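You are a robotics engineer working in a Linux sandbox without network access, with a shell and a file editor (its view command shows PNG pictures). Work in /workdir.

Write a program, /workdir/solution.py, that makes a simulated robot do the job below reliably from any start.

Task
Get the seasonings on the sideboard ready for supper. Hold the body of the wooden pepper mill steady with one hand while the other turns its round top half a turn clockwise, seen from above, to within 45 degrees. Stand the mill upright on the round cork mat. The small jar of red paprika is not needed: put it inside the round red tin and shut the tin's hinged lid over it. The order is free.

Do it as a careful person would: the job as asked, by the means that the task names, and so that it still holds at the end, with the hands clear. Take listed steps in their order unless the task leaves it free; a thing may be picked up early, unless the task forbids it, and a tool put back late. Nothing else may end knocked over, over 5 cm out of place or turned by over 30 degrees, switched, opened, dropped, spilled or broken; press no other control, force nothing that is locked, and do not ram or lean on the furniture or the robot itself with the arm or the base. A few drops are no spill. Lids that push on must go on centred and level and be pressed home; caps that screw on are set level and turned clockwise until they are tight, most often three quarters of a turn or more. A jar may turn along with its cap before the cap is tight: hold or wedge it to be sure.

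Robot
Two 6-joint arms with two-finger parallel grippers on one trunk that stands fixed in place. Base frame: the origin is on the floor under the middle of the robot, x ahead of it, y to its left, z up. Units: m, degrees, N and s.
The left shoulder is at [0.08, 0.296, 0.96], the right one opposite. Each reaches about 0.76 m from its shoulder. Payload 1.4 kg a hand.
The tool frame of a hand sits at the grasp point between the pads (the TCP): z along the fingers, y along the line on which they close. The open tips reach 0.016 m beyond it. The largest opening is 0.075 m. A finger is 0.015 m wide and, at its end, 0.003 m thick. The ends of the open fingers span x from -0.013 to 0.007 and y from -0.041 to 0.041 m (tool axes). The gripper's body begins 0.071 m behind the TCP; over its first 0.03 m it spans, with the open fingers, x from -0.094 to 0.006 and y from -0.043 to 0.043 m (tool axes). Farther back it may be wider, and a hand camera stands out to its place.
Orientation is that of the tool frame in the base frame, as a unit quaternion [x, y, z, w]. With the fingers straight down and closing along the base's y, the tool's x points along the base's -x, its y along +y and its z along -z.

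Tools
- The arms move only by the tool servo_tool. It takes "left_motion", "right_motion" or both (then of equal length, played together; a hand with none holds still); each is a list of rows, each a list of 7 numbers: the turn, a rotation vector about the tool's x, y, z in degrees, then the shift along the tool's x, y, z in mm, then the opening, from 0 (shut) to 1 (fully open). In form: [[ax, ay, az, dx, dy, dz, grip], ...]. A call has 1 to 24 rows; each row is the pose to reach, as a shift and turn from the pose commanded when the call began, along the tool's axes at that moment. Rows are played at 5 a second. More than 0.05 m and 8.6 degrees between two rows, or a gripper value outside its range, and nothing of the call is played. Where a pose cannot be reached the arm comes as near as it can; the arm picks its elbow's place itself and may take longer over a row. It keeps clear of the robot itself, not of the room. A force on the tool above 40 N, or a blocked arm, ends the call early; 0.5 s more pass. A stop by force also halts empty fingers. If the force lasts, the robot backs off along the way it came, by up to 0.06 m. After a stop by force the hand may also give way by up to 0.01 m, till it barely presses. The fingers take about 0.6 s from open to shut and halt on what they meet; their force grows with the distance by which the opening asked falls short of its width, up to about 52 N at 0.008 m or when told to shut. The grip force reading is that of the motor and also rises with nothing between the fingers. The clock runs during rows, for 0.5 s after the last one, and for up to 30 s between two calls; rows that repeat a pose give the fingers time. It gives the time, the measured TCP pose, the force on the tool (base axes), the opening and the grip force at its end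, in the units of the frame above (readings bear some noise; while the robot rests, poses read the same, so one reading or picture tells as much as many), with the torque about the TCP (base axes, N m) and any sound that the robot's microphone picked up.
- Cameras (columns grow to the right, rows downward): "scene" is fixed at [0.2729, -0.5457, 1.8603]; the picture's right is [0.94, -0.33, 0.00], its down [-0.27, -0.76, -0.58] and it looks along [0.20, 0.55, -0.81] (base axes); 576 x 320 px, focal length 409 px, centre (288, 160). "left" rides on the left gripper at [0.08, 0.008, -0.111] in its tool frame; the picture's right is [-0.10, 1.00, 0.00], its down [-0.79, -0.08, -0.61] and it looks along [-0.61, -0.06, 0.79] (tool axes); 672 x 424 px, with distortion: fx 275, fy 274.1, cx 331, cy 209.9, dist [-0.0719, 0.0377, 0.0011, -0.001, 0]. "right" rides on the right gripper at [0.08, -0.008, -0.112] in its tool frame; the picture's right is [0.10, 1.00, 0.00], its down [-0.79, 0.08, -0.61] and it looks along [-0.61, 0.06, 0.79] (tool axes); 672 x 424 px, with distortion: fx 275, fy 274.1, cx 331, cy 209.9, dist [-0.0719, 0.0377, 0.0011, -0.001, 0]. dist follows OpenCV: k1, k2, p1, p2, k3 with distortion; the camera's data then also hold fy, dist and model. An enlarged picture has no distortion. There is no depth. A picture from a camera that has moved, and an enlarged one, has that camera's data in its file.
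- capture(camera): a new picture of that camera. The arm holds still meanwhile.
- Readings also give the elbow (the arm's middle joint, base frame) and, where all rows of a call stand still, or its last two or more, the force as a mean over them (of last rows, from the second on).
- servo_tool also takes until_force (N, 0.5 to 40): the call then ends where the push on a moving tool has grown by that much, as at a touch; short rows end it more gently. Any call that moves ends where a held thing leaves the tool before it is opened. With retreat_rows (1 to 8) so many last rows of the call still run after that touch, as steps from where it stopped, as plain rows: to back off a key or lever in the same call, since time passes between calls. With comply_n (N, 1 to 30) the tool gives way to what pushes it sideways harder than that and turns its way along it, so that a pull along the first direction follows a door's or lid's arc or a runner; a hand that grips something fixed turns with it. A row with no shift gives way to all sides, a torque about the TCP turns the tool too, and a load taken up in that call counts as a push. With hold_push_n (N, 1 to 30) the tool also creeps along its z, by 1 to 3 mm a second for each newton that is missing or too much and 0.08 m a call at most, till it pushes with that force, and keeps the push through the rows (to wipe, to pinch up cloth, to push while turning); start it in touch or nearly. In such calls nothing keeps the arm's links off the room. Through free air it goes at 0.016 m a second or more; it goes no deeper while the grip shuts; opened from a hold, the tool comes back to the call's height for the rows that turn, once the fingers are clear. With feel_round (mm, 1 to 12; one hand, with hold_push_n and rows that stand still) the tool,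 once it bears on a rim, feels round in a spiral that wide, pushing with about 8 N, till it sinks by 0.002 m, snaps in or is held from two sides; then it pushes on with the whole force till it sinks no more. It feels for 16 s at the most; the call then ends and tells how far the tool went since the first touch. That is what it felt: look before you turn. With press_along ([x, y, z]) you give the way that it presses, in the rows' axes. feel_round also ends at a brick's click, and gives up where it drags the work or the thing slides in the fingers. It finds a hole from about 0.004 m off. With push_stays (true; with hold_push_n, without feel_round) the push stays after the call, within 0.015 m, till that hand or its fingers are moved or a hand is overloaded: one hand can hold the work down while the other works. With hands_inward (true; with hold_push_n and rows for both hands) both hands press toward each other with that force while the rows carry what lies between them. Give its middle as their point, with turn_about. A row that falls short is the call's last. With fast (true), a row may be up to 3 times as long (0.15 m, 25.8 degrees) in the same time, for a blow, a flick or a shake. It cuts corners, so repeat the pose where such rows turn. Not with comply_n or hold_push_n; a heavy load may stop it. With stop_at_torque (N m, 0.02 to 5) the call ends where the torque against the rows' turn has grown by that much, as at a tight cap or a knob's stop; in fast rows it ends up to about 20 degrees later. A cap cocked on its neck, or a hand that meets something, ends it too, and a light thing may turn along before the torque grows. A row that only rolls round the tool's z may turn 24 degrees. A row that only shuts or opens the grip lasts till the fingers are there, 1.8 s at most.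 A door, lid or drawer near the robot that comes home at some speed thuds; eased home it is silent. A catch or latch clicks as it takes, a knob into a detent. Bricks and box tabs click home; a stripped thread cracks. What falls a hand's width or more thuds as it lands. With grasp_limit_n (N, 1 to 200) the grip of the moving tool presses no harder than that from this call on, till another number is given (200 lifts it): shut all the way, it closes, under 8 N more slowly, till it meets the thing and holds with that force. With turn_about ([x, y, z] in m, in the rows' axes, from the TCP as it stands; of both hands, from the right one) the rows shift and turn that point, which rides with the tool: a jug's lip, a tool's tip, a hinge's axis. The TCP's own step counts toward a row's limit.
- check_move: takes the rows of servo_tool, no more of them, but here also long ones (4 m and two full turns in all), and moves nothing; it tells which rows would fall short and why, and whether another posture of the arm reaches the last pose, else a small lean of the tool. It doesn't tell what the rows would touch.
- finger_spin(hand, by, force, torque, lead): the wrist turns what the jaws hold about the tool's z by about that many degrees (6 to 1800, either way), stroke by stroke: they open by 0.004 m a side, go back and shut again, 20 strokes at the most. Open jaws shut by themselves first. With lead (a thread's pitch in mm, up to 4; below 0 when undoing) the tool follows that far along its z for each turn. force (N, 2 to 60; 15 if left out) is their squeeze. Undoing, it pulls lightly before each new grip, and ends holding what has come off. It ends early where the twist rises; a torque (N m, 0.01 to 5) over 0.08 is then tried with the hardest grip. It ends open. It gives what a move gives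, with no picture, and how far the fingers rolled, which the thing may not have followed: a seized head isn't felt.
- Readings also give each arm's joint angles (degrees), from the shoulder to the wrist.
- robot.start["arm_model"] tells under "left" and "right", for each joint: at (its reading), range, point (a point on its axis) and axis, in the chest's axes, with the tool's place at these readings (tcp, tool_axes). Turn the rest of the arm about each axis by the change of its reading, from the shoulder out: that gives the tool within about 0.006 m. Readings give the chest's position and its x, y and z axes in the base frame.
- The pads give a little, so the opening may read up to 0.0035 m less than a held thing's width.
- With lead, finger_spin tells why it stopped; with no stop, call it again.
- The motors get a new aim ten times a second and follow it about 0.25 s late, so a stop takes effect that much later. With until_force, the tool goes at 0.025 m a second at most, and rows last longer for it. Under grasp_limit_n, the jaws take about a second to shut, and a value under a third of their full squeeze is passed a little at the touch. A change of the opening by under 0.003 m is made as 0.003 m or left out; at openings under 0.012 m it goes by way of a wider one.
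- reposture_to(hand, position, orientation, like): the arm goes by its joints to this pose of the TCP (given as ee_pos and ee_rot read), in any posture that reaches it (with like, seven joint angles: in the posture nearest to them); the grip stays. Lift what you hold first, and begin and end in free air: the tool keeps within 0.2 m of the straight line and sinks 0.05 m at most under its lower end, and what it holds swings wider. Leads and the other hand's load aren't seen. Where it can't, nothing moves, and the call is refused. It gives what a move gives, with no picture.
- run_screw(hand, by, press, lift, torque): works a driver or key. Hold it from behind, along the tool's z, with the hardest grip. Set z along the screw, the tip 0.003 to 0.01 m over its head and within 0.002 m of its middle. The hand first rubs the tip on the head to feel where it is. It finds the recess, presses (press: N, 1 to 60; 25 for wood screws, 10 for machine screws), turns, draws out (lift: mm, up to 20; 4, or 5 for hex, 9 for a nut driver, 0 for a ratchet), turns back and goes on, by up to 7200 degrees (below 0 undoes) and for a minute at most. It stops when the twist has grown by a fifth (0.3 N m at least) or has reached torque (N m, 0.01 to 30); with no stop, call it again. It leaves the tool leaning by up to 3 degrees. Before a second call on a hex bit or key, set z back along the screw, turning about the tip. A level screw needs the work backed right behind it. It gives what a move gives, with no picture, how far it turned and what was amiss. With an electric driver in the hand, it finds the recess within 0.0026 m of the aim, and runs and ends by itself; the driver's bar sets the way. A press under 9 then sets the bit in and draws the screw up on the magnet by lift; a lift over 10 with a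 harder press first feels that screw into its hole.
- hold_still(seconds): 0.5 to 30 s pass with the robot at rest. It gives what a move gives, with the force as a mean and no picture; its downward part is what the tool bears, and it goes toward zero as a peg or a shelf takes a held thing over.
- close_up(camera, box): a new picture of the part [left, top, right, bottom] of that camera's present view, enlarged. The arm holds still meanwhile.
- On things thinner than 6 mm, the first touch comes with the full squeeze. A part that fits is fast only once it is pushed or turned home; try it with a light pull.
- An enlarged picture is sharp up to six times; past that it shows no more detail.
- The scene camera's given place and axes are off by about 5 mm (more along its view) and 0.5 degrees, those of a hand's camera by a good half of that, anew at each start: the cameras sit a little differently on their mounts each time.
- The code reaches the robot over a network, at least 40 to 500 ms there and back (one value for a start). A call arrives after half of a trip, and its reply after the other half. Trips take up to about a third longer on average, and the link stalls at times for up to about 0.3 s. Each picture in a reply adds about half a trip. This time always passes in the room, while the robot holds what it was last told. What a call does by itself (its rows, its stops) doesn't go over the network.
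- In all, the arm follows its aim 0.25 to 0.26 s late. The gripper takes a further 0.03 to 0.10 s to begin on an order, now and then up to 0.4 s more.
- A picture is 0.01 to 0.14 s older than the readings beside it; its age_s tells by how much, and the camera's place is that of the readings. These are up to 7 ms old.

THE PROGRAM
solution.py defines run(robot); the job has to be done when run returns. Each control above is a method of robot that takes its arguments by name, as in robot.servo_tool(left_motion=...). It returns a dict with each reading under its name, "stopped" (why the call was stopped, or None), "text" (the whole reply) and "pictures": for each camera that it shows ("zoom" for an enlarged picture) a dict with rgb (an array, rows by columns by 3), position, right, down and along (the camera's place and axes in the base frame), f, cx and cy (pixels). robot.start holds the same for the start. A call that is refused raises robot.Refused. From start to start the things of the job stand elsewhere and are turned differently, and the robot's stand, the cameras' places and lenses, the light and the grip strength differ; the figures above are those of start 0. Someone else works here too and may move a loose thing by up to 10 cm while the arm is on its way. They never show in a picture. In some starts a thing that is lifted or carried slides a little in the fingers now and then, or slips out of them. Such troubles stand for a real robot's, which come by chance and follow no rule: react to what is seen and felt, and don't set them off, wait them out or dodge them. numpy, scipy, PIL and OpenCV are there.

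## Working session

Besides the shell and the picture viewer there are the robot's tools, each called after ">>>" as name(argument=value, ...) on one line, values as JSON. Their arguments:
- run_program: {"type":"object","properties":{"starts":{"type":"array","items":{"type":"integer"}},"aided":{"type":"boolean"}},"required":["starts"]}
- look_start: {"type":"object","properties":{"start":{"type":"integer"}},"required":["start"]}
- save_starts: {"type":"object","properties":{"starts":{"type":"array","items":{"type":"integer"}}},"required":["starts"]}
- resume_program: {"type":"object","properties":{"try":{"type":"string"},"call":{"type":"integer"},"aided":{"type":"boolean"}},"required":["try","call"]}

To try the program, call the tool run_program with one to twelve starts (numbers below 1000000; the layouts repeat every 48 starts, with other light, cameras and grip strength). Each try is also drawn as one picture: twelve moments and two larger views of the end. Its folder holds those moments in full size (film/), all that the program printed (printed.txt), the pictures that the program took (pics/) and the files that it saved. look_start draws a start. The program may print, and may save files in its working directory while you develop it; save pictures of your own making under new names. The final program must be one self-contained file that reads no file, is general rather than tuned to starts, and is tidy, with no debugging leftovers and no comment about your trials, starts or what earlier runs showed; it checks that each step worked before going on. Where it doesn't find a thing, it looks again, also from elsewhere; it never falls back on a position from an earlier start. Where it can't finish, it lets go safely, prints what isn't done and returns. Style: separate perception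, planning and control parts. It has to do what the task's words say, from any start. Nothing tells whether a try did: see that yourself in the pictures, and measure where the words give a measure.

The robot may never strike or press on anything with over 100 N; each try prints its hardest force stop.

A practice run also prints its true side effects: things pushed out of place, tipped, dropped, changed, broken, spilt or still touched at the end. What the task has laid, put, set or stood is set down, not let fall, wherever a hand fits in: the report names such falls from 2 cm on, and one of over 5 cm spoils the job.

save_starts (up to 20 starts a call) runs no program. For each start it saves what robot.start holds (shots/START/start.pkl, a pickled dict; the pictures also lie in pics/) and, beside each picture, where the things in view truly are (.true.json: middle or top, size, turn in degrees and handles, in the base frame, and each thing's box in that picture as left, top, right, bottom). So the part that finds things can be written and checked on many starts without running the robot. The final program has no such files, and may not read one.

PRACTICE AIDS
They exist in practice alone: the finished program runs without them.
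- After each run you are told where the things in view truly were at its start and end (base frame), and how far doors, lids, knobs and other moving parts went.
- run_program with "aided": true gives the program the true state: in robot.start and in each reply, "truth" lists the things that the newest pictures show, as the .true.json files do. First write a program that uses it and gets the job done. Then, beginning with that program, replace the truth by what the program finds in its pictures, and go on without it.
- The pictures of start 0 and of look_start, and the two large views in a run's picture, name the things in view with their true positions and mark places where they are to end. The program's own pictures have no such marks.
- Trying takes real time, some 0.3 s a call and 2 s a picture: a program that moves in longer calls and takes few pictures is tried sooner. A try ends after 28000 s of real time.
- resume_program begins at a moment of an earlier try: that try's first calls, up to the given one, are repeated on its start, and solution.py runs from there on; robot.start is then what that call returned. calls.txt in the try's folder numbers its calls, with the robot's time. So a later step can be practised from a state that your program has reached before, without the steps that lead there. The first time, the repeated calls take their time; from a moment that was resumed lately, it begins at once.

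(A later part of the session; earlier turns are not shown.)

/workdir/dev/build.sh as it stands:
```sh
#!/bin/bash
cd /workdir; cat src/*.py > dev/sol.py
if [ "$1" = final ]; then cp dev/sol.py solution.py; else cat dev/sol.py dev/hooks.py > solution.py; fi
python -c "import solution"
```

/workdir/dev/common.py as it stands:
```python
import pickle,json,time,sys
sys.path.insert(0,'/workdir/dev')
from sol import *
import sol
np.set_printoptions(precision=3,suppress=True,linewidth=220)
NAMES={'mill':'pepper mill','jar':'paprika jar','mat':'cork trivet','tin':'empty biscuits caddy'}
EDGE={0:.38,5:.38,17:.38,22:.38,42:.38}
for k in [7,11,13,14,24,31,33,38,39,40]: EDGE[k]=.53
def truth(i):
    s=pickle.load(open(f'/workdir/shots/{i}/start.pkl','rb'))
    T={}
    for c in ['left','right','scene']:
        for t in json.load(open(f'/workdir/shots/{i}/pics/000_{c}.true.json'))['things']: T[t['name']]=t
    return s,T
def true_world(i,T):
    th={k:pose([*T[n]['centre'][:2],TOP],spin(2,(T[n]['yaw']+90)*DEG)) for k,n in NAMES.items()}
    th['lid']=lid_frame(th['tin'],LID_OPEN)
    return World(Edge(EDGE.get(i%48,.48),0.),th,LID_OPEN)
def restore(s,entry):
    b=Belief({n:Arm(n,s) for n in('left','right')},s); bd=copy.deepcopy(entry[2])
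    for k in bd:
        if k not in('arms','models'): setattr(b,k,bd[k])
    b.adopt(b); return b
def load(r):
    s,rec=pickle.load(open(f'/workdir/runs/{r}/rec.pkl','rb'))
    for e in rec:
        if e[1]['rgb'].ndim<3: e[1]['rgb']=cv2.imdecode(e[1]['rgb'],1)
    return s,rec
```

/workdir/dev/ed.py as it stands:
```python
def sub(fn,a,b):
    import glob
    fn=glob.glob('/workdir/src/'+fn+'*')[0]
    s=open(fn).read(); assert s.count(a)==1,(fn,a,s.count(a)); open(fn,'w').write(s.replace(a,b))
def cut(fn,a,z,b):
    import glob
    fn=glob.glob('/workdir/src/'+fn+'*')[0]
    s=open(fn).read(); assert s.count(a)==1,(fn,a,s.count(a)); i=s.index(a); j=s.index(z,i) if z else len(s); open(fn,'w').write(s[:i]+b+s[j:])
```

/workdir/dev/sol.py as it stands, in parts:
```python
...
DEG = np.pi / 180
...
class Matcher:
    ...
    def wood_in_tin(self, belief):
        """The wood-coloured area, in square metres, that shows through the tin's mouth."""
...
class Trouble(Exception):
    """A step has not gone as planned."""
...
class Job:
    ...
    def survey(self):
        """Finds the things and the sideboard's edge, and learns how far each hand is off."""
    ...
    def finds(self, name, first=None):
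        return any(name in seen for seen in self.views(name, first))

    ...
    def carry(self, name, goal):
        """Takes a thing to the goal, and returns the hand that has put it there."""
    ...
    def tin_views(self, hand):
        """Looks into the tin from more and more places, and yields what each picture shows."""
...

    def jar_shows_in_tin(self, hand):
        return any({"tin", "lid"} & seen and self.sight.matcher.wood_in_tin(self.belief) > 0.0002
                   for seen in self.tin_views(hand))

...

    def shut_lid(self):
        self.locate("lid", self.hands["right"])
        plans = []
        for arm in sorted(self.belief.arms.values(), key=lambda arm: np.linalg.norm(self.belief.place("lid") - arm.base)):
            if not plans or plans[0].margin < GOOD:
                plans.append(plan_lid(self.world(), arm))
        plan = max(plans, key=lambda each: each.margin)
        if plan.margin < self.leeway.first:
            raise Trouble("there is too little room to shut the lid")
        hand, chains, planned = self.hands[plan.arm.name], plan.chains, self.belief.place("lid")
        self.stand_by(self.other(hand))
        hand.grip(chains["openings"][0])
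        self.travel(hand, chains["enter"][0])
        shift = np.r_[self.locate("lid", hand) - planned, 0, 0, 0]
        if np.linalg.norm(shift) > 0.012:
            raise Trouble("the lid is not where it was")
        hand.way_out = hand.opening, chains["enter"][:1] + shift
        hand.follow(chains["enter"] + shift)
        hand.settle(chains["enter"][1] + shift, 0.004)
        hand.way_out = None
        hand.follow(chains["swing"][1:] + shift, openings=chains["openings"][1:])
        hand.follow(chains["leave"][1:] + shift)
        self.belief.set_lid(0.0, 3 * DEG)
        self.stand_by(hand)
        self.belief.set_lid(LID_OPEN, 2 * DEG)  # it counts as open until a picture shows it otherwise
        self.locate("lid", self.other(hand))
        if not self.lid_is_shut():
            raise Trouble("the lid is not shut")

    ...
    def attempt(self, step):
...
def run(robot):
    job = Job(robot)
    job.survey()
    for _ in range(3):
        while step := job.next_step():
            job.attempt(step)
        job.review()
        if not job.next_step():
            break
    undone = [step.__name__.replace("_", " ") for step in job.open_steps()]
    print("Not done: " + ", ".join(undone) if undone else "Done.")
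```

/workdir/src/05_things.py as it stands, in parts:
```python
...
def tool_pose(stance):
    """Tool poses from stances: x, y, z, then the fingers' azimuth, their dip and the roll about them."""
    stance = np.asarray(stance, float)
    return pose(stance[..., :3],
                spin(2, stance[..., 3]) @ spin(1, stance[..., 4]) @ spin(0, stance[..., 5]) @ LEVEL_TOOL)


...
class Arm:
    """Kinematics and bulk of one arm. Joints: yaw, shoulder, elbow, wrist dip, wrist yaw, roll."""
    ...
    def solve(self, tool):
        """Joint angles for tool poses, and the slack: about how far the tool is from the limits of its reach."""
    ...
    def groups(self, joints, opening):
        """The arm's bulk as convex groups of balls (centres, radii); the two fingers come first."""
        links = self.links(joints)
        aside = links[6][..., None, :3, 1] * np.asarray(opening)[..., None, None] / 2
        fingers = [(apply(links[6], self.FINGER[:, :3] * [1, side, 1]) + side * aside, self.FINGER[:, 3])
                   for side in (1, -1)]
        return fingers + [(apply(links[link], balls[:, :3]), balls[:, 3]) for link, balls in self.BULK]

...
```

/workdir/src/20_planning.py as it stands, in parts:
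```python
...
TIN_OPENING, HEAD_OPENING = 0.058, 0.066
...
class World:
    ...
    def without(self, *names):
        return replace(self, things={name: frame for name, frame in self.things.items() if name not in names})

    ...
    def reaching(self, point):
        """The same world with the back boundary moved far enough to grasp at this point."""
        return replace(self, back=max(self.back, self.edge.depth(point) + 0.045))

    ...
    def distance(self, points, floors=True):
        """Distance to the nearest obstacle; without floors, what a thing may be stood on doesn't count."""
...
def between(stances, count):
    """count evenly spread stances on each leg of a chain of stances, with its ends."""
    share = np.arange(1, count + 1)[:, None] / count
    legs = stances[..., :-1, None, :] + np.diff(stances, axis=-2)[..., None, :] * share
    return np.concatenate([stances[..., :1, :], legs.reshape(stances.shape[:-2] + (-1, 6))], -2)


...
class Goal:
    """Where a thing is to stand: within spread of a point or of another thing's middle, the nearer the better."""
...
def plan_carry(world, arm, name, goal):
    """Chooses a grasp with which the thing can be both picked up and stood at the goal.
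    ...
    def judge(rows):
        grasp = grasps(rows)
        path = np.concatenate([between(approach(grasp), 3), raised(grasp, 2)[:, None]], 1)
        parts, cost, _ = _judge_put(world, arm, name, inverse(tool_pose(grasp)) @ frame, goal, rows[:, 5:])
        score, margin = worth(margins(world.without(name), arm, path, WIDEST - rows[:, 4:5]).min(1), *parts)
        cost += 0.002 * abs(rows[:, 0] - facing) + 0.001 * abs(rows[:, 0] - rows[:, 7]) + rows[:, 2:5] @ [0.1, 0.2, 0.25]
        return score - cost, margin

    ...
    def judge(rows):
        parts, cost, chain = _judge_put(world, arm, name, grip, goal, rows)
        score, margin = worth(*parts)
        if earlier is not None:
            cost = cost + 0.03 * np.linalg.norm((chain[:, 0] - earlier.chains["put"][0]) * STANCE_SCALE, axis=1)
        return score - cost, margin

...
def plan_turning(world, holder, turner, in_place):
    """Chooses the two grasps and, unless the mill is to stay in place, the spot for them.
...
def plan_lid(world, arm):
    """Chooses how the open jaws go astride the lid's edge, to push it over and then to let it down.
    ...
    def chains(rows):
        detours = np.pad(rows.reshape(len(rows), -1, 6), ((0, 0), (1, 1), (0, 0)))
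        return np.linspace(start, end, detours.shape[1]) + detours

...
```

```bash
cd /workdir/dev && cat > e3.py <<'EOF'
from ed import *
cut('40','    def jar_shows_in_tin(self, hand):','    def shut_lid','''    def jar_is_in_tin(self, hand):
        """It has been let go there, and it shows there or at least nowhere else."""
        return self.jar_left_in_tin and (
            any({"tin", "lid"} & seen and self.sight.matcher.wood_in_tin(self.belief) > 0.0002
                for seen in self.tin_views(hand)) or not self.finds("jar"))

    def stow_jar(self):
        goal = Goal("tin", 0.03, 0.05, self.leeway.fall)
        self.stowed = self.jar_is_in_tin(self.hands["right"]) or self.jar_is_in_tin(self.carry("jar", goal))
        if not self.stowed:
            raise Trouble("the jar is not in the tin")

''')
sub('40','''    job.survey()
''','''    job.attempt(job.survey)
''')
EOF
python e3.py && ./build.sh && cat > study9.py <<'EOF'
from common import *
s,T=truth(26); w=true_world(26,T); A=Arm('right',s)
print({k:v[:3,3] for k,v in w.things.items()}, np.arctan2(w.things['tin'][1,0],w.things['tin'][0,0])/DEG, A.base)
_s=sol.search
def S(judge,low,high,**k):
    for first,rounds,brood in ((600,20,120),(3000,30,300)):
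        t=time.time(); kk={**k,'first':first,'rounds':rounds,'brood':brood,'enough':-1}; o=_s(judge,low,high,**kk); print(first,'margin %.1f score %.1f'%(o[1]*1e3,judge(o[0][None])[0][0]*1e3),o[0],'%.1fs'%(time.time()-t))
    print(low,high,sep='\n')
    return o
sol.search=S
p=plan_carry(w,A,'jar',Goal('tin',.03,.05))
ch=p.chains['put']; path=between(ch,3); 
J,sl=A.solve(tool_pose(path)); print(sl*1e3); print((J/DEG).round())
ww=w.without('jar').reaching(w.things['tin'][:3,3])
for c,r in A.groups(J,np.full(len(J),TIN_OPENING)): print(((ww.distance(c)-r).min(-1)*1e3).round())
print((path*[1e3,1e3,1e3,57.3,57.3,57.3]).round())
EOF
export OMP_NUM_THREADS=1 OPENBLAS_NUM_THREADS=1; python study9.py
```

```text
{'mill': array([0.577, 0.137, 0.93 ]), 'jar': array([0.511, 0.031, 0.93 ]), 'mat': array([0.549, 0.328, 0.93 ]), 'tin': array([ 0.645, -0.306,  0.93 ]), 'lid': array([ 0.553, -0.301,  1.102])} 177.0 [ 0.06 -0.3   0.96]
600 margin 2.0 score 1.1 [ 0.69   0.708  0.     0.     0.002  0.005  0.005  0.773 -0.042 -0.014 -0.004  0.112 -0.339] 1.8s
3000 margin 2.7 score 3.9 [ 0.745  0.699  0.001  0.     0.     0.001  0.001  0.746  0.006 -0.01  -0.003  0.001 -0.286] 7.3s
[-0.589  0.218  0.     0.     0.    -0.03  -0.03  -1.484 -0.175 -0.03  -0.03  -0.4   -0.6  ]
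[1.855 0.96  0.004 0.    0.018 0.03  0.03  1.484 0.175 0.03  0.03  0.4   0.6  ]
[8.684 7.48  5.739 3.308 2.79  2.214 1.573]
[[-12.  43.  35.  50.  48. -30.]
 [-11.  46.  33.  53.  46. -33.]
 [-10.  49.  31.  56.  43. -35.]
 [ -9.  53.  27.  59.  40. -36.]
 [ -9.  55.  26.  60.  38. -37.]
 [ -8.  56.  24.  61.  37. -38.]
 [ -8.  58.  23.  63.  36. -38.]]
[8. 8. 8. 8. 7. 5. 3.]
[26. 21. 16.  9.  7.  5.  3.]
[4. 5. 6. 7. 6. 5. 4.]
[28. 19. 12.  8.  6.  5.  3.]
[22. 13.  8.  8.  7.  8.  8.]
[82. 68. 49. 28. 21. 14.  7.]
[102.  82.  61.  39.  32.  25.  18.]
[219. 208. 196. 183. 179. 176. 172.]
[[ 631. -312. 1112.   43.   24.    0.]
 [ 636. -309. 1085.   43.   28.    0.]
 [ 641. -307. 1057.   43.   32.    0.]
 [ 646. -305. 1030.   43.   35.    0.]
 [ 646. -305. 1020.   43.   37.    0.]
 [ 646. -305. 1010.   43.   39.    0.]
 [ 646. -305. 1000.   43.   40.    0.]]
```

```bash
cd /workdir/dev && cat > study10.py <<'EOF'
from common import *
def es(judge, low, high, first=600, rounds=14, brood=120, seeds=(), seed=0, mode=0):
    rng=np.random.default_rng(seed); low, high = np.asarray(low, float), np.asarray(high, float)
    trials = np.vstack([*seeds, rng.uniform(low, high, (first, len(low)))])
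    scores, rooms = np.hstack([judge(part) for part in np.array_split(trials, len(trials) // brood + 1)])
    for step in range(rounds):
        if mode==0:
            best = np.argsort(-scores)[:brood // (4 + step) + 2]
            spread = (high - low) * 0.2 * 0.82 ** step * (rng.random((brood, len(low))) < 0.6)
            young = np.clip(trials[rng.choice(best, brood)] + spread * rng.normal(size=spread.shape), low, high)
        else:
            best = np.argsort(-scores)[:max(brood // (4 + step) + 2,brood//mode)]
            spread = (high - low) * 0.1 * 0.8 ** step * (rng.random((brood, len(low))) < 0.5)
            parents = trials[best[(len(best)*rng.random(brood)**3).astype(int)]]
            a,b=trials[rng.choice(best,(2,brood))]
            young = np.clip(parents + rng.uniform(0,1.1,(brood,1))*(a-b) + spread * rng.normal(size=spread.shape), low, high)
        trials, (scores, rooms) = np.vstack([trials[best], young]), (np.r_[old[best], new] for old, new in zip((scores, rooms), judge(young)))
    return trials[scores.argmax()],rooms[scores.argmax()],scores.max()
def S(judge,low,high,enough=0,**k):
    out=[]
    for mode in (0,3,5):
        r=[es(judge,low,high,**{**k,'seeds':k.get('seeds',()) if sd==0 else ()},seed=sd,mode=mode) for sd in range(3)]
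        out.append(' '.join('%.1f'%(x[2]*1e3) for x in r))
    print('   ',' | '.join(out),flush=True); return r[0][:2]
sol.search=S
for i in map(int,sys.argv[1:]):
    s,T=truth(i); w=true_world(i,T); R,L=Arm('right',s),Arm('left',s); print(i)
    plan_carry(w,R,'jar',Goal('tin',.03,.05))
    plan_lid(w.without('jar'),R)
    plan_turning(w.without('jar'),R,L,False)
EOF
export OMP_NUM_THREADS=1 OPENBLAS_NUM_THREADS=1; (python study10.py 26 11 3 > a.txt &) ; python study10.py 43 7 20 > b.txt; sleep 8; cat a.txt b.txt
```

```text
26
    1.1 2.1 -0.2 | 1.5 0.1 3.3 | 3.2 3.5 -5.0
    9.7 8.9 9.2 | 11.0 11.1 8.9 | 10.5 10.8 10.2
    6.4 7.8 7.1 | 6.4 7.4 8.7 | 5.1 7.0 7.8
    16.3 16.5 16.5 | 16.5 16.5 16.5 | 16.4 16.5 15.7
11
    -0.3 1.2 2.1 | 1.5 -2.6 3.2 | -5.3 2.1 -2.0
    12.0 13.3 14.8 | 3.9 14.2 13.7 | 11.3 12.5 13.8
    9.3 12.3 11.4 | 12.3 9.3 10.6 | 10.7 11.2 12.4
    14.5 14.5 14.6 | 14.6 14.5 13.9 | 14.5 14.5 14.5
3
    15.2 15.4 16.0 | 15.5 16.0 16.1 | 15.7 16.0 16.0
    -4.8 -1.2 -0.3 | -1.0 -0.8 -5.7 | -0.1 -2.9 -0.4
    18.0 18.2 18.3 | 17.1 18.0 17.8 | 16.9 17.7 17.8
    15.5 15.5 15.4 | 15.3 15.5 15.5 | 15.5 15.5 15.4
43
    2.4 3.3 2.7 | -1.1 3.8 2.7 | -0.7 3.3 3.1
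    17.9 18.4 18.1 | 17.8 18.4 18.4 | 17.7 18.6 18.7
    -7.0 -15.2 -1.8 | -6.8 -2.7 0.7 | -5.5 -6.9 -0.1
    16.1 16.1 16.1 | 16.1 16.1 16.1 | 16.1 16.1 16.1
7
    8.4 7.5 5.6 | 6.9 6.9 7.4 | 7.3 8.2 7.1
    3.3 6.5 8.9 | 3.9 9.6 9.8 | 3.0 7.3 9.6
    16.6 14.7 16.1 | 14.8 15.2 17.0 | 13.0 15.5 16.0
    15.0 15.0 15.0 | 15.0 14.9 15.0 | 15.0 15.0 15.0
20
    8.5 9.3 8.2 | 9.2 7.9 9.1 | 8.9 8.7 8.9
    -19.5 -12.9 -21.0 | -12.6 -16.0 -11.6 | -20.3 -12.2 -10.2
    17.0 18.1 18.4 | 17.9 18.0 18.3 | 17.5 17.9 18.3
    15.9 15.9 15.9 | 15.9 15.9 15.9 | 15.9 15.9 15.9
```

>>> run_program(starts=[209,235,218,240,244,254,255,258,261,263,265,267])

```text
start 209: the program ran to its end; ended at 302 s after 183 calls; force stops 0; side effects: none; picture: runs/022_start209/film.png
truly, at the start (base frame, m): pepper mill middle [0.517, 0.127, 0.963], turned -30.0 degrees; pepper mill top middle [0.517, 0.127, 1.013], turned to 0.0 degrees (shut 0.0, open 360.0); cork trivet middle [0.488, 0.382, 0.937], turned 78.0 degrees; paprika jar middle [0.549, 0.014, 0.967], turned 163.0 degrees; empty biscuits caddy middle [0.459, -0.196, 0.98], turned 154.0 degrees; empty biscuits caddy lid middle [0.416, -0.283, 1.101], turned to 105.0 degrees (shut 0.0, open 105.0); wine cooler dial middle [0.415, 0.457, 0.812], turned to 70.0 degrees (shut 0.0, open 140.0); flared glass vase middle [0.65, -0.14, 1.03], turned -90.0 degrees; wire bottle carrier middle [0.72, 0.175, 1.104], turned -90.0 degrees
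truly, at the end (base frame, m): pepper mill middle [0.485, 0.381, 0.977], turned -32.0 degrees; pepper mill top middle [0.485, 0.381, 1.027], turned to 177.7 degrees (shut 0.0, open 360.0); cork trivet middle [0.488, 0.382, 0.937], turned 78.0 degrees; empty biscuits caddy middle [0.459, -0.196, 0.98], turned 154.0 degrees; empty biscuits caddy lid middle [0.459, -0.195, 1.036], turned to -0.0 degrees (shut 0.0, open 105.0); wine cooler dial middle [0.415, 0.457, 0.812], turned to 70.0 degrees (shut 0.0, open 140.0); flared glass vase middle [0.65, -0.14, 1.03], turned -90.0 degrees; radio volume dial middle [0.665, 0.502, 1.045], turned to 0.0 degrees (shut 0.0, open 140.0)
truly, parts that move: pepper mill top turns from 0 (shut) to 360 (open) degrees: 0 at the start, 0 to 177.7 on the way, 177.7 at the end; empty biscuits caddy lid turns from 0 (shut) to 105 (open) degrees: 105 at the start, -0 to 105 on the way, -0 at the end; wine cooler dial turns from 0 (shut) to 140 (open) degrees: 70 at the start, 70 to 70 on the way, 70 at the end; radio volume dial turns from 0 (shut) to 140 (open) degrees: 0 at the start, 0 to 0 on the way, 0 at the end
Done.

start 235: the program ran to its end; ended at 325 s after 207 calls; force stops 0; side effects: none; picture: runs/022_start235/film.png
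truly, at the start (base frame, m): pepper mill middle [0.65, 0.123, 0.963], turned 39.0 degrees; pepper mill top middle [0.65, 0.123, 1.013], turned to -0.0 degrees (shut 0.0, open 360.0); cork trivet middle [0.579, 0.347, 0.937], turned -151.0 degrees; paprika jar middle [0.56, -0.187, 0.967], turned -66.0 degrees; empty biscuits caddy middle [0.594, -0.305, 0.98], turned 0.0 degrees; empty biscuits caddy lid middle [0.594, -0.208, 1.101], turned to 105.0 degrees (shut 0.0, open 105.0)
truly, at the end (base frame, m): pepper mill middle [0.579, 0.346, 0.977], turned 18.0 degrees; pepper mill top middle [0.579, 0.346, 1.027], turned to 175.8 degrees (shut 0.0, open 360.0); cork trivet middle [0.579, 0.347, 0.937], turned -151.0 degrees; paprika jar middle [0.596, -0.31, 0.973], turned -24.0 degrees; empty biscuits caddy middle [0.595, -0.305, 0.98], turned 0.0 degrees; empty biscuits caddy lid middle [0.595, -0.305, 1.036], turned to -0.0 degrees (shut 0.0, open 105.0); wine cooler dial middle [0.515, 0.457, 0.812], turned to 70.0 degrees (shut 0.0, open 140.0); radio volume dial middle [0.765, 0.502, 1.045], turned to 0.0 degrees (shut 0.0, open 140.0); flared glass vase middle [0.75, -0.14, 1.03], turned -90.0 degrees
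truly, parts that move: pepper mill top turns from 0 (shut) to 360 (open) degrees: -0 at the start, -0 to 175.8 on the way, 175.8 at the end; empty biscuits caddy lid turns from 0 (shut) to 105 (open) degrees: 105 at the start, -0 to 105 on the way, -0 at the end; radio volume dial turns from 0 (shut) to 140 (open) degrees: 0 at the start, 0 to 0 on the way, 0 at the end; wine cooler dial turns from 0 (shut) to 140 (open) degrees: 70 at the start, 70 to 70 on the way, 70 at the end
turn_top: the mill is not where it was
Done.

start 218: the program ran to its end; ended at 759 s after 342 calls; force stops 0; side effects: none; picture: runs/022_start218/film.png
truly, at the start (base frame, m): pepper mill middle [0.577, 0.137, 0.963], turned -108.0 degrees; pepper mill top middle [0.577, 0.137, 1.013], turned to 0.0 degrees (shut 0.0, open 360.0); cork trivet middle [0.549, 0.328, 0.937], turned -95.0 degrees; paprika jar middle [0.511, 0.031, 0.967], turned 93.0 degrees; empty biscuits caddy middle [0.645, -0.306, 0.98], turned 87.0 degrees; empty biscuits caddy lid middle [0.548, -0.301, 1.101], turned to 105.0 degrees (shut 0.0, open 105.0); flared glass vase middle [0.75, -0.14, 1.03], turned -90.0 degrees
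truly, at the end (base frame, m): pepper mill middle [0.549, 0.326, 0.977], turned -112.0 degrees; pepper mill top middle [0.549, 0.326, 1.027], turned to 170.4 degrees (shut 0.0, open 360.0); cork trivet middle [0.549, 0.328, 0.937], turned -95.0 degrees; paprika jar middle [0.585, -0.096, 0.951], turned 42.0 degrees; empty biscuits caddy middle [0.645, -0.306, 0.98], turned 87.0 degrees; empty biscuits caddy lid middle [0.548, -0.301, 1.101], turned to 105.0 degrees (shut 0.0, open 105.0); wine cooler dial middle [0.515, 0.457, 0.812], turned to 70.0 degrees (shut 0.0, open 140.0); radio volume dial middle [0.765, 0.502, 1.045], turned to 0.0 degrees (shut 0.0, open 140.0); flared glass vase middle [0.75, -0.14, 1.03], turned -90.0 degrees
truly, parts that move: pepper mill top turns from 0 (shut) to 360 (open) degrees: 0 at the start, -0.3 to 172.8 on the way, 170.4 at the end; empty biscuits caddy lid turns from 0 (shut) to 105 (open) degrees: 105 at the start, 105 to 105 on the way, 105 at the end; radio volume dial turns from 0 (shut) to 140 (open) degrees: 0 at the start, 0 to 0 on the way, 0 at the end; wine cooler dial turns from 0 (shut) to 140 (open) degrees: 70 at the start, 70 to 70 on the way, 70 at the end
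stow_jar: there is too little room to carry the jar
stow_jar: there is too little room to carry the jar
stow_jar: the right hand was stopped: stopped in row 8 (right hand): the held thing left the tool; the commanded pose is now the measured one
stow_jar: the right hand does not hold the jar
stow_jar: the right hand does not hold the jar
stow_jar: the right hand does not hold the jar
stand_mill: the left hand does not hold the mill
stand_mill: the left hand does not hold the mill
stand_mill: the left hand does not hold the mill
stand_mill: the left hand does not hold the mill
stand_mill: the left hand does not hold the mill
stand_mill: the left hand does not hold the mill
Not done: stow jar, shut lid, stand mill

start 240: the program ran to its end; ended at 253 s after 148 calls; force stops 0; side effects: none; picture: runs/022_start240/film.png
truly, at the start (base frame, m): pepper mill middle [0.444, 0.166, 0.963], turned -25.0 degrees; pepper mill top middle [0.444, 0.166, 1.013], turned to 0.0 degrees (shut 0.0, open 360.0); cork trivet middle [0.483, 0.334, 0.937], turned 167.0 degrees; paprika jar middle [0.569, 0.001, 0.967], turned -93.0 degrees; empty biscuits caddy middle [0.468, -0.256, 0.98], turned -130.0 degrees; empty biscuits caddy lid middle [0.543, -0.318, 1.101], turned to 105.0 degrees (shut 0.0, open 105.0); wine cooler dial middle [0.415, 0.457, 0.812], turned to 70.0 degrees (shut 0.0, open 140.0); wire bottle carrier middle [0.72, 0.175, 1.104], turned -90.0 degrees; flared glass vase middle [0.65, -0.14, 1.03], turned -90.0 degrees
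truly, at the end (base frame, m): pepper mill middle [0.481, 0.335, 0.977], turned -26.0 degrees; pepper mill top middle [0.481, 0.335, 1.027], turned to 176.4 degrees (shut 0.0, open 360.0); cork trivet middle [0.483, 0.334, 0.937], turned 167.0 degrees; empty biscuits caddy middle [0.468, -0.256, 0.98], turned -129.0 degrees; empty biscuits caddy lid middle [0.468, -0.256, 1.036], turned to -0.0 degrees (shut 0.0, open 105.0); wine cooler dial middle [0.415, 0.457, 0.812], turned to 70.0 degrees (shut 0.0, open 140.0); flared glass vase middle [0.65, -0.14, 1.03], turned -90.0 degrees; radio volume dial middle [0.665, 0.502, 1.045], turned to 0.0 degrees (shut 0.0, open 140.0)
truly, parts that move: pepper mill top turns from 0 (shut) to 360 (open) degrees: 0 at the start, -0.1 to 176.4 on the way, 176.4 at the end; empty biscuits caddy lid turns from 0 (shut) to 105 (open) degrees: 105 at the start, -0 to 105 on the way, -0 at the end; wine cooler dial turns from 0 (shut) to 140 (open) degrees: 70 at the start, 70 to 70 on the way, 70 at the end; radio volume dial turns from 0 (shut) to 140 (open) degrees: 0 at the start, 0 to 0 on the way, 0 at the end
Done.

start 244: the program ran to its end; ended at 289 s after 167 calls; force stops 0; side effects: pepper mill was let fall 2 cm into its place; picture: runs/022_start244/film.png
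truly, at the start (base frame, m): pepper mill middle [0.539, 0.126, 0.963], turned -116.0 degrees; pepper mill top middle [0.539, 0.126, 1.013], turned to 0.0 degrees (shut 0.0, open 360.0); cork trivet middle [0.563, 0.41, 0.937], turned -106.0 degrees; paprika jar middle [0.629, -0.015, 0.967], turned -76.0 degrees; empty biscuits caddy middle [0.55, -0.183, 0.98], turned 133.0 degrees; empty biscuits caddy lid middle [0.479, -0.249, 1.101], turned to 105.0 degrees (shut 0.0, open 105.0); wine cooler dial middle [0.515, 0.557, 0.812], turned to 70.0 degrees (shut 0.0, open 140.0)
truly, at the end (base frame, m): pepper mill middle [0.555, 0.398, 0.977], turned -126.0 degrees; pepper mill top middle [0.555, 0.398, 1.027], turned to 177.0 degrees (shut 0.0, open 360.0); cork trivet middle [0.563, 0.41, 0.937], turned -106.0 degrees; empty biscuits caddy middle [0.615, -0.213, 0.98], turned 116.0 degrees; empty biscuits caddy lid middle [0.615, -0.212, 1.036], turned to -0.0 degrees (shut 0.0, open 105.0); bunch of twigs middle [0.768, 0.269, 1.172], turned -89.0 degrees
truly, parts that move: pepper mill top turns from 0 (shut) to 360 (open) degrees: 0 at the start, -0.1 to 177 on the way, 177 at the end; empty biscuits caddy lid turns from 0 (shut) to 105 (open) degrees: 105 at the start, -0 to 105 on the way, -0 at the end; wine cooler dial turns from 0 (shut) to 140 (open) degrees: 70 at the start, 70 to 70 on the way, 70 at the end; radio volume dial turns from 0 (shut) to 140 (open) degrees: 0 at the start, 0 to 0 on the way, 0 at the end
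Done.

start 254: the program ran to its end; ended at 274 s after 169 calls; force stops 0; side effects: none; picture: runs/022_start254/film.png
truly, at the start (base frame, m): pepper mill middle [0.616, 0.116, 0.963], turned 168.0 degrees; pepper mill top middle [0.616, 0.116, 1.013], turned to -0.0 degrees (shut 0.0, open 360.0); cork trivet middle [0.643, 0.307, 0.937], turned -79.0 degrees; paprika jar middle [0.581, 0.003, 0.967], turned 125.0 degrees; empty biscuits caddy middle [0.612, -0.208, 0.98], turned 55.0 degrees; empty biscuits caddy lid middle [0.532, -0.153, 1.101], turned to 105.0 degrees (shut 0.0, open 105.0); flared glass vase middle [0.8, -0.14, 1.03], turned -90.0 degrees
truly, at the end (base frame, m): pepper mill middle [0.641, 0.308, 0.977], turned 169.0 degrees; pepper mill top middle [0.641, 0.308, 1.027], turned to 172.3 degrees (shut 0.0, open 360.0); cork trivet middle [0.643, 0.307, 0.937], turned -79.0 degrees; empty biscuits caddy middle [0.612, -0.208, 0.98], turned 55.0 degrees; empty biscuits caddy lid middle [0.612, -0.208, 1.036], turned to -0.0 degrees (shut 0.0, open 105.0); wine cooler dial middle [0.565, 0.457, 0.812], turned to 70.0 degrees (shut 0.0, open 140.0); radio volume dial middle [0.815, 0.502, 1.045], turned to 0.0 degrees (shut 0.0, open 140.0); flared glass vase middle [0.8, -0.14, 1.03], turned -90.0 degrees
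truly, parts that move: pepper mill top turns from 0 (shut) to 360 (open) degrees: -0 at the start, -0.4 to 172.3 on the way, 172.3 at the end; empty biscuits caddy lid turns from 0 (shut) to 105 (open) degrees: 105 at the start, -0 to 105 on the way, -0 at the end; radio volume dial turns from 0 (shut) to 140 (open) degrees: 0 at the start, 0 to 0 on the way, 0 at the end; wine cooler dial turns from 0 (shut) to 140 (open) degrees: 70 at the start, 70 to 70 on the way, 70 at the end
Done.

start 255: the program ran to its end; ended at 247 s after 165 calls; force stops 0; side effects: none; picture: runs/022_start255/film.png
truly, at the start (base frame, m): pepper mill middle [0.564, 0.179, 0.963], turned 108.0 degrees; pepper mill top middle [0.564, 0.179, 1.013], turned to -0.0 degrees (shut 0.0, open 360.0); cork trivet middle [0.594, 0.471, 0.937], turned 86.0 degrees; paprika jar middle [0.587, -0.049, 0.967], turned 74.0 degrees; empty biscuits caddy middle [0.574, -0.247, 0.98], turned -156.0 degrees; empty biscuits caddy lid middle [0.613, -0.336, 1.101], turned to 105.0 degrees (shut 0.0, open 105.0); wine cooler dial middle [0.515, 0.507, 0.812], turned to 70.0 degrees (shut 0.0, open 140.0)
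truly, at the end (base frame, m): pepper mill middle [0.592, 0.47, 0.977], turned 109.0 degrees; pepper mill top middle [0.592, 0.47, 1.027], turned to 176.4 degrees (shut 0.0, open 360.0); cork trivet middle [0.594, 0.471, 0.937], turned 86.0 degrees; empty biscuits caddy middle [0.574, -0.247, 0.98], turned -156.0 degrees; empty biscuits caddy lid middle [0.574, -0.247, 1.036], turned to -0.0 degrees (shut 0.0, open 105.0); wine cooler dial middle [0.515, 0.507, 0.812], turned to 70.0 degrees (shut 0.0, open 140.0); bunch of twigs middle [0.768, 0.219, 1.172], turned -89.0 degrees; radio volume dial middle [0.765, 0.552, 1.045], turned to 0.0 degrees (shut 0.0, open 140.0)
truly, parts that move: pepper mill top turns from 0 (shut) to 360 (open) degrees: -0 at the start, -0 to 176.4 on the way, 176.4 at the end; empty biscuits caddy lid turns from 0 (shut) to 105 (open) degrees: 105 at the start, -0 to 105 on the way, -0 at the end; wine cooler dial turns from 0 (shut) to 140 (open) degrees: 70 at the start, 70 to 70 on the way, 70 at the end; radio volume dial turns from 0 (shut) to 140 (open) degrees: 0 at the start, 0 to 0 on the way, 0 at the end
Done.

start 258: the program ran to its end; ended at 302 s after 179 calls; force stops 0; side effects: none; picture: runs/022_start258/film.png
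truly, at the start (base frame, m): pepper mill middle [0.634, 0.087, 0.963], turned -101.0 degrees; pepper mill top middle [0.634, 0.087, 1.013], turned to 0.0 degrees (shut 0.0, open 360.0); cork trivet middle [0.596, 0.427, 0.937], turned 8.0 degrees; paprika jar middle [0.558, -0.044, 0.967], turned -71.0 degrees; empty biscuits caddy middle [0.536, -0.205, 0.98], turned 173.0 degrees; empty biscuits caddy lid middle [0.524, -0.302, 1.101], turned to 105.0 degrees (shut 0.0, open 105.0); wine cooler dial middle [0.515, 0.557, 0.812], turned to 70.0 degrees (shut 0.0, open 140.0); wire bottle carrier middle [0.82, 0.275, 1.104], turned -90.0 degrees
truly, at the end (base frame, m): pepper mill middle [0.598, 0.426, 0.977], turned -99.0 degrees; pepper mill top middle [0.598, 0.426, 1.027], turned to 176.2 degrees (shut 0.0, open 360.0); cork trivet middle [0.596, 0.427, 0.937], turned 8.0 degrees; empty biscuits caddy middle [0.536, -0.205, 0.98], turned 173.0 degrees; empty biscuits caddy lid middle [0.536, -0.204, 1.036], turned to -0.0 degrees (shut 0.0, open 105.0); wine cooler dial middle [0.515, 0.557, 0.812], turned to 70.0 degrees (shut 0.0, open 140.0); bunch of twigs middle [0.768, 0.269, 1.172], turned -89.0 degrees
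truly, parts that move: pepper mill top turns from 0 (shut) to 360 (open) degrees: 0 at the start, -0.1 to 176.2 on the way, 176.2 at the end; empty biscuits caddy lid turns from 0 (shut) to 105 (open) degrees: 105 at the start, -0 to 105 on the way, -0 at the end; wine cooler dial turns from 0 (shut) to 140 (open) degrees: 70 at the start, 70 to 70 on the way, 70 at the end; radio volume dial turns from 0 (shut) to 140 (open) degrees: 0 at the start, 0 to 0 on the way, 0 at the end
Done.

start 261: the program ran to its end; ended at 293 s after 191 calls; force stops 0; side effects: none; picture: runs/022_start261/film.png
truly, at the start (base frame, m): pepper mill middle [0.627, 0.163, 0.963], turned -15.0 degrees; pepper mill top middle [0.627, 0.163, 1.013], turned to -0.0 degrees (shut 0.0, open 360.0); cork trivet middle [0.579, 0.385, 0.937], turned -151.0 degrees; paprika jar middle [0.572, -0.009, 0.967], turned -60.0 degrees; empty biscuits caddy middle [0.536, -0.194, 0.98], turned 92.0 degrees; empty biscuits caddy lid middle [0.439, -0.197, 1.101], turned to 105.0 degrees (shut 0.0, open 105.0)
truly, at the end (base frame, m): pepper mill middle [0.576, 0.388, 0.977], turned -21.0 degrees; pepper mill top middle [0.576, 0.388, 1.027], turned to 174.9 degrees (shut 0.0, open 360.0); cork trivet middle [0.579, 0.385, 0.937], turned -151.0 degrees; empty biscuits caddy middle [0.535, -0.194, 0.98], turned 91.0 degrees; empty biscuits caddy lid middle [0.536, -0.194, 1.036], turned to -0.0 degrees (shut 0.0, open 105.0); wine cooler dial middle [0.515, 0.457, 0.812], turned to 70.0 degrees (shut 0.0, open 140.0); radio volume dial middle [0.765, 0.502, 1.045], turned to 0.0 degrees (shut 0.0, open 140.0); flared glass vase middle [0.75, -0.14, 1.03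], turned -90.0 degrees
truly, parts that move: pepper mill top turns from 0 (shut) to 360 (open) degrees: -0 at the start, -0.1 to 174.9 on the way, 174.9 at the end; empty biscuits caddy lid turns from 0 (shut) to 105 (open) degrees: 105 at the start, -0 to 105 on the way, -0 at the end; radio volume dial turns from 0 (shut) to 140 (open) degrees: 0 at the start, 0 to 0 on the way, 0 at the end; wine cooler dial turns from 0 (shut) to 140 (open) degrees: 70 at the start, 70 to 70 on the way, 70 at the end
Done.

start 263: the program ran to its end; ended at 312 s after 197 calls; force stops 0; side effects: none; picture: runs/022_start263/film.png
truly, at the start (base frame, m): pepper mill middle [0.645, 0.06, 0.963], turned -126.0 degrees; pepper mill top middle [0.645, 0.06, 1.013], turned to -0.0 degrees (shut 0.0, open 360.0); cork trivet middle [0.568, 0.424, 0.937], turned 99.0 degrees; paprika jar middle [0.564, 0.0, 0.967], turned -62.0 degrees; empty biscuits caddy middle [0.546, -0.25, 0.98], turned 25.0 degrees; empty biscuits caddy lid middle [0.505, -0.162, 1.101], turned to 105.0 degrees (shut 0.0, open 105.0); wine cooler dial middle [0.515, 0.457, 0.812], turned to 70.0 degrees (shut 0.0, open 140.0); radio volume dial middle [0.765, 0.502, 1.045], turned to 0.0 degrees (shut 0.0, open 140.0)
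truly, at the end (base frame, m): pepper mill middle [0.567, 0.422, 0.977], turned -126.0 degrees; pepper mill top middle [0.567, 0.422, 1.027], turned to 175.1 degrees (shut 0.0, open 360.0); cork trivet middle [0.568, 0.424, 0.937], turned 99.0 degrees; empty biscuits caddy middle [0.546, -0.25, 0.98], turned 25.0 degrees; empty biscuits caddy lid middle [0.546, -0.251, 1.036], turned to -0.0 degrees (shut 0.0, open 105.0); wine cooler dial middle [0.515, 0.457, 0.812], turned to 70.0 degrees (shut 0.0, open 140.0); radio volume dial middle [0.765, 0.502, 1.045], turned to 0.0 degrees (shut 0.0, open 140.0); flared glass vase middle [0.75, -0.14, 1.03], turned -90.0 degrees
truly, parts that move: pepper mill top turns from 0 (shut) to 360 (open) degrees: -0 at the start, -0 to 175.1 on the way, 175.1 at the end; empty biscuits caddy lid turns from 0 (shut) to 105 (open) degrees: 105 at the start, -0 to 105 on the way, -0 at the end; wine cooler dial turns from 0 (shut) to 140 (open) degrees: 70 at the start, 70 to 70 on the way, 70 at the end; radio volume dial turns from 0 (shut) to 140 (open) degrees: 0 at the start, 0 to 0 on the way, 0 at the end
Done.

start 265: the program ran to its end; ended at 285 s after 160 calls; force stops 0; side effects: none; picture: runs/022_start265/film.png
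truly, at the start (base frame, m): pepper mill middle [0.557, 0.089, 0.963], turned -139.0 degrees; pepper mill top middle [0.557, 0.089, 1.013], turned to -0.0 degrees (shut 0.0, open 360.0); cork trivet middle [0.616, 0.27, 0.937], turned 88.0 degrees; paprika jar middle [0.519, -0.087, 0.967], turned -55.0 degrees; empty biscuits caddy middle [0.564, -0.228, 0.98], turned 163.0 degrees; empty biscuits caddy lid middle [0.535, -0.321, 1.101], turned to 105.0 degrees (shut 0.0, open 105.0); wine cooler dial middle [0.515, 0.457, 0.812], turned to 70.0 degrees (shut 0.0, open 140.0); radio volume dial middle [0.765, 0.502, 1.045], turned to 0.0 degrees (shut 0.0, open 140.0)
truly, at the end (base frame, m): pepper mill middle [0.616, 0.27, 0.977], turned -139.0 degrees; pepper mill top middle [0.616, 0.27, 1.027], turned to 174.2 degrees (shut 0.0, open 360.0); cork trivet middle [0.616, 0.27, 0.937], turned 88.0 degrees; empty biscuits caddy middle [0.564, -0.228, 0.98], turned 163.0 degrees; empty biscuits caddy lid middle [0.564, -0.227, 1.036], turned to -0.0 degrees (shut 0.0, open 105.0); wine cooler dial middle [0.515, 0.457, 0.812], turned to 70.0 degrees (shut 0.0, open 140.0); radio volume dial middle [0.765, 0.502, 1.045], turned to 0.0 degrees (shut 0.0, open 140.0); flared glass vase middle [0.75, -0.14, 1.03], turned -90.0 degrees
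truly, parts that move: pepper mill top turns from 0 (shut) to 360 (open) degrees: -0 at the start, -0 to 174.2 on the way, 174.2 at the end; empty biscuits caddy lid turns from 0 (shut) to 105 (open) degrees: 105 at the start, -0 to 105 on the way, -0 at the end; wine cooler dial turns from 0 (shut) to 140 (open) degrees: 70 at the start, 70 to 70 on the way, 70 at the end; radio volume dial turns from 0 (shut) to 140 (open) degrees: 0 at the start, 0 to 0 on the way, 0 at the end
stand_mill: the mill is not where it was
Done.

start 267: the program ran to its end; ended at 229 s after 156 calls; force stops 0; side effects: none; picture: runs/022_start267/film.png
truly, at the start (base frame, m): pepper mill middle [0.564, 0.159, 0.963], turned 88.0 degrees; pepper mill top middle [0.564, 0.159, 1.013], turned to -0.0 degrees (shut 0.0, open 360.0); cork trivet middle [0.594, 0.448, 0.937], turned -64.0 degrees; paprika jar middle [0.618, 0.039, 0.967], turned 103.0 degrees; empty biscuits caddy middle [0.607, -0.255, 0.98], turned -175.0 degrees; empty biscuits caddy lid middle [0.616, -0.352, 1.101], turned to 105.0 degrees (shut 0.0, open 105.0); wine cooler dial middle [0.515, 0.507, 0.812], turned to 70.0 degrees (shut 0.0, open 140.0); flared glass vase middle [0.75, -0.09, 1.03], turned -90.0 degrees
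truly, at the end (base frame, m): pepper mill middle [0.592, 0.446, 0.977], turned 89.0 degrees; pepper mill top middle [0.592, 0.446, 1.027], turned to 172.2 degrees (shut 0.0, open 360.0); cork trivet middle [0.594, 0.448, 0.937], turned -64.0 degrees; empty biscuits caddy middle [0.607, -0.255, 0.98], turned -175.0 degrees; empty biscuits caddy lid middle [0.607, -0.254, 1.036], turned to -0.0 degrees (shut 0.0, open 105.0); wine cooler dial middle [0.515, 0.507, 0.812], turned to 70.0 degrees (shut 0.0, open 140.0); bunch of twigs middle [0.768, 0.219, 1.172], turned -89.0 degrees
truly, parts that move: pepper mill top turns from 0 (shut) to 360 (open) degrees: -0 at the start, -1.5 to 172.2 on the way, 172.2 at the end; empty biscuits caddy lid turns from 0 (shut) to 105 (open) degrees: 105 at the start, -0 to 105 on the way, -0 at the end; wine cooler dial turns from 0 (shut) to 140 (open) degrees: 70 at the start, 70 to 70 on the way, 70 at the end; radio volume dial turns from 0 (shut) to 140 (open) degrees: 0 at the start, 0 to 0 on the way, 0 at the end
Done.
```

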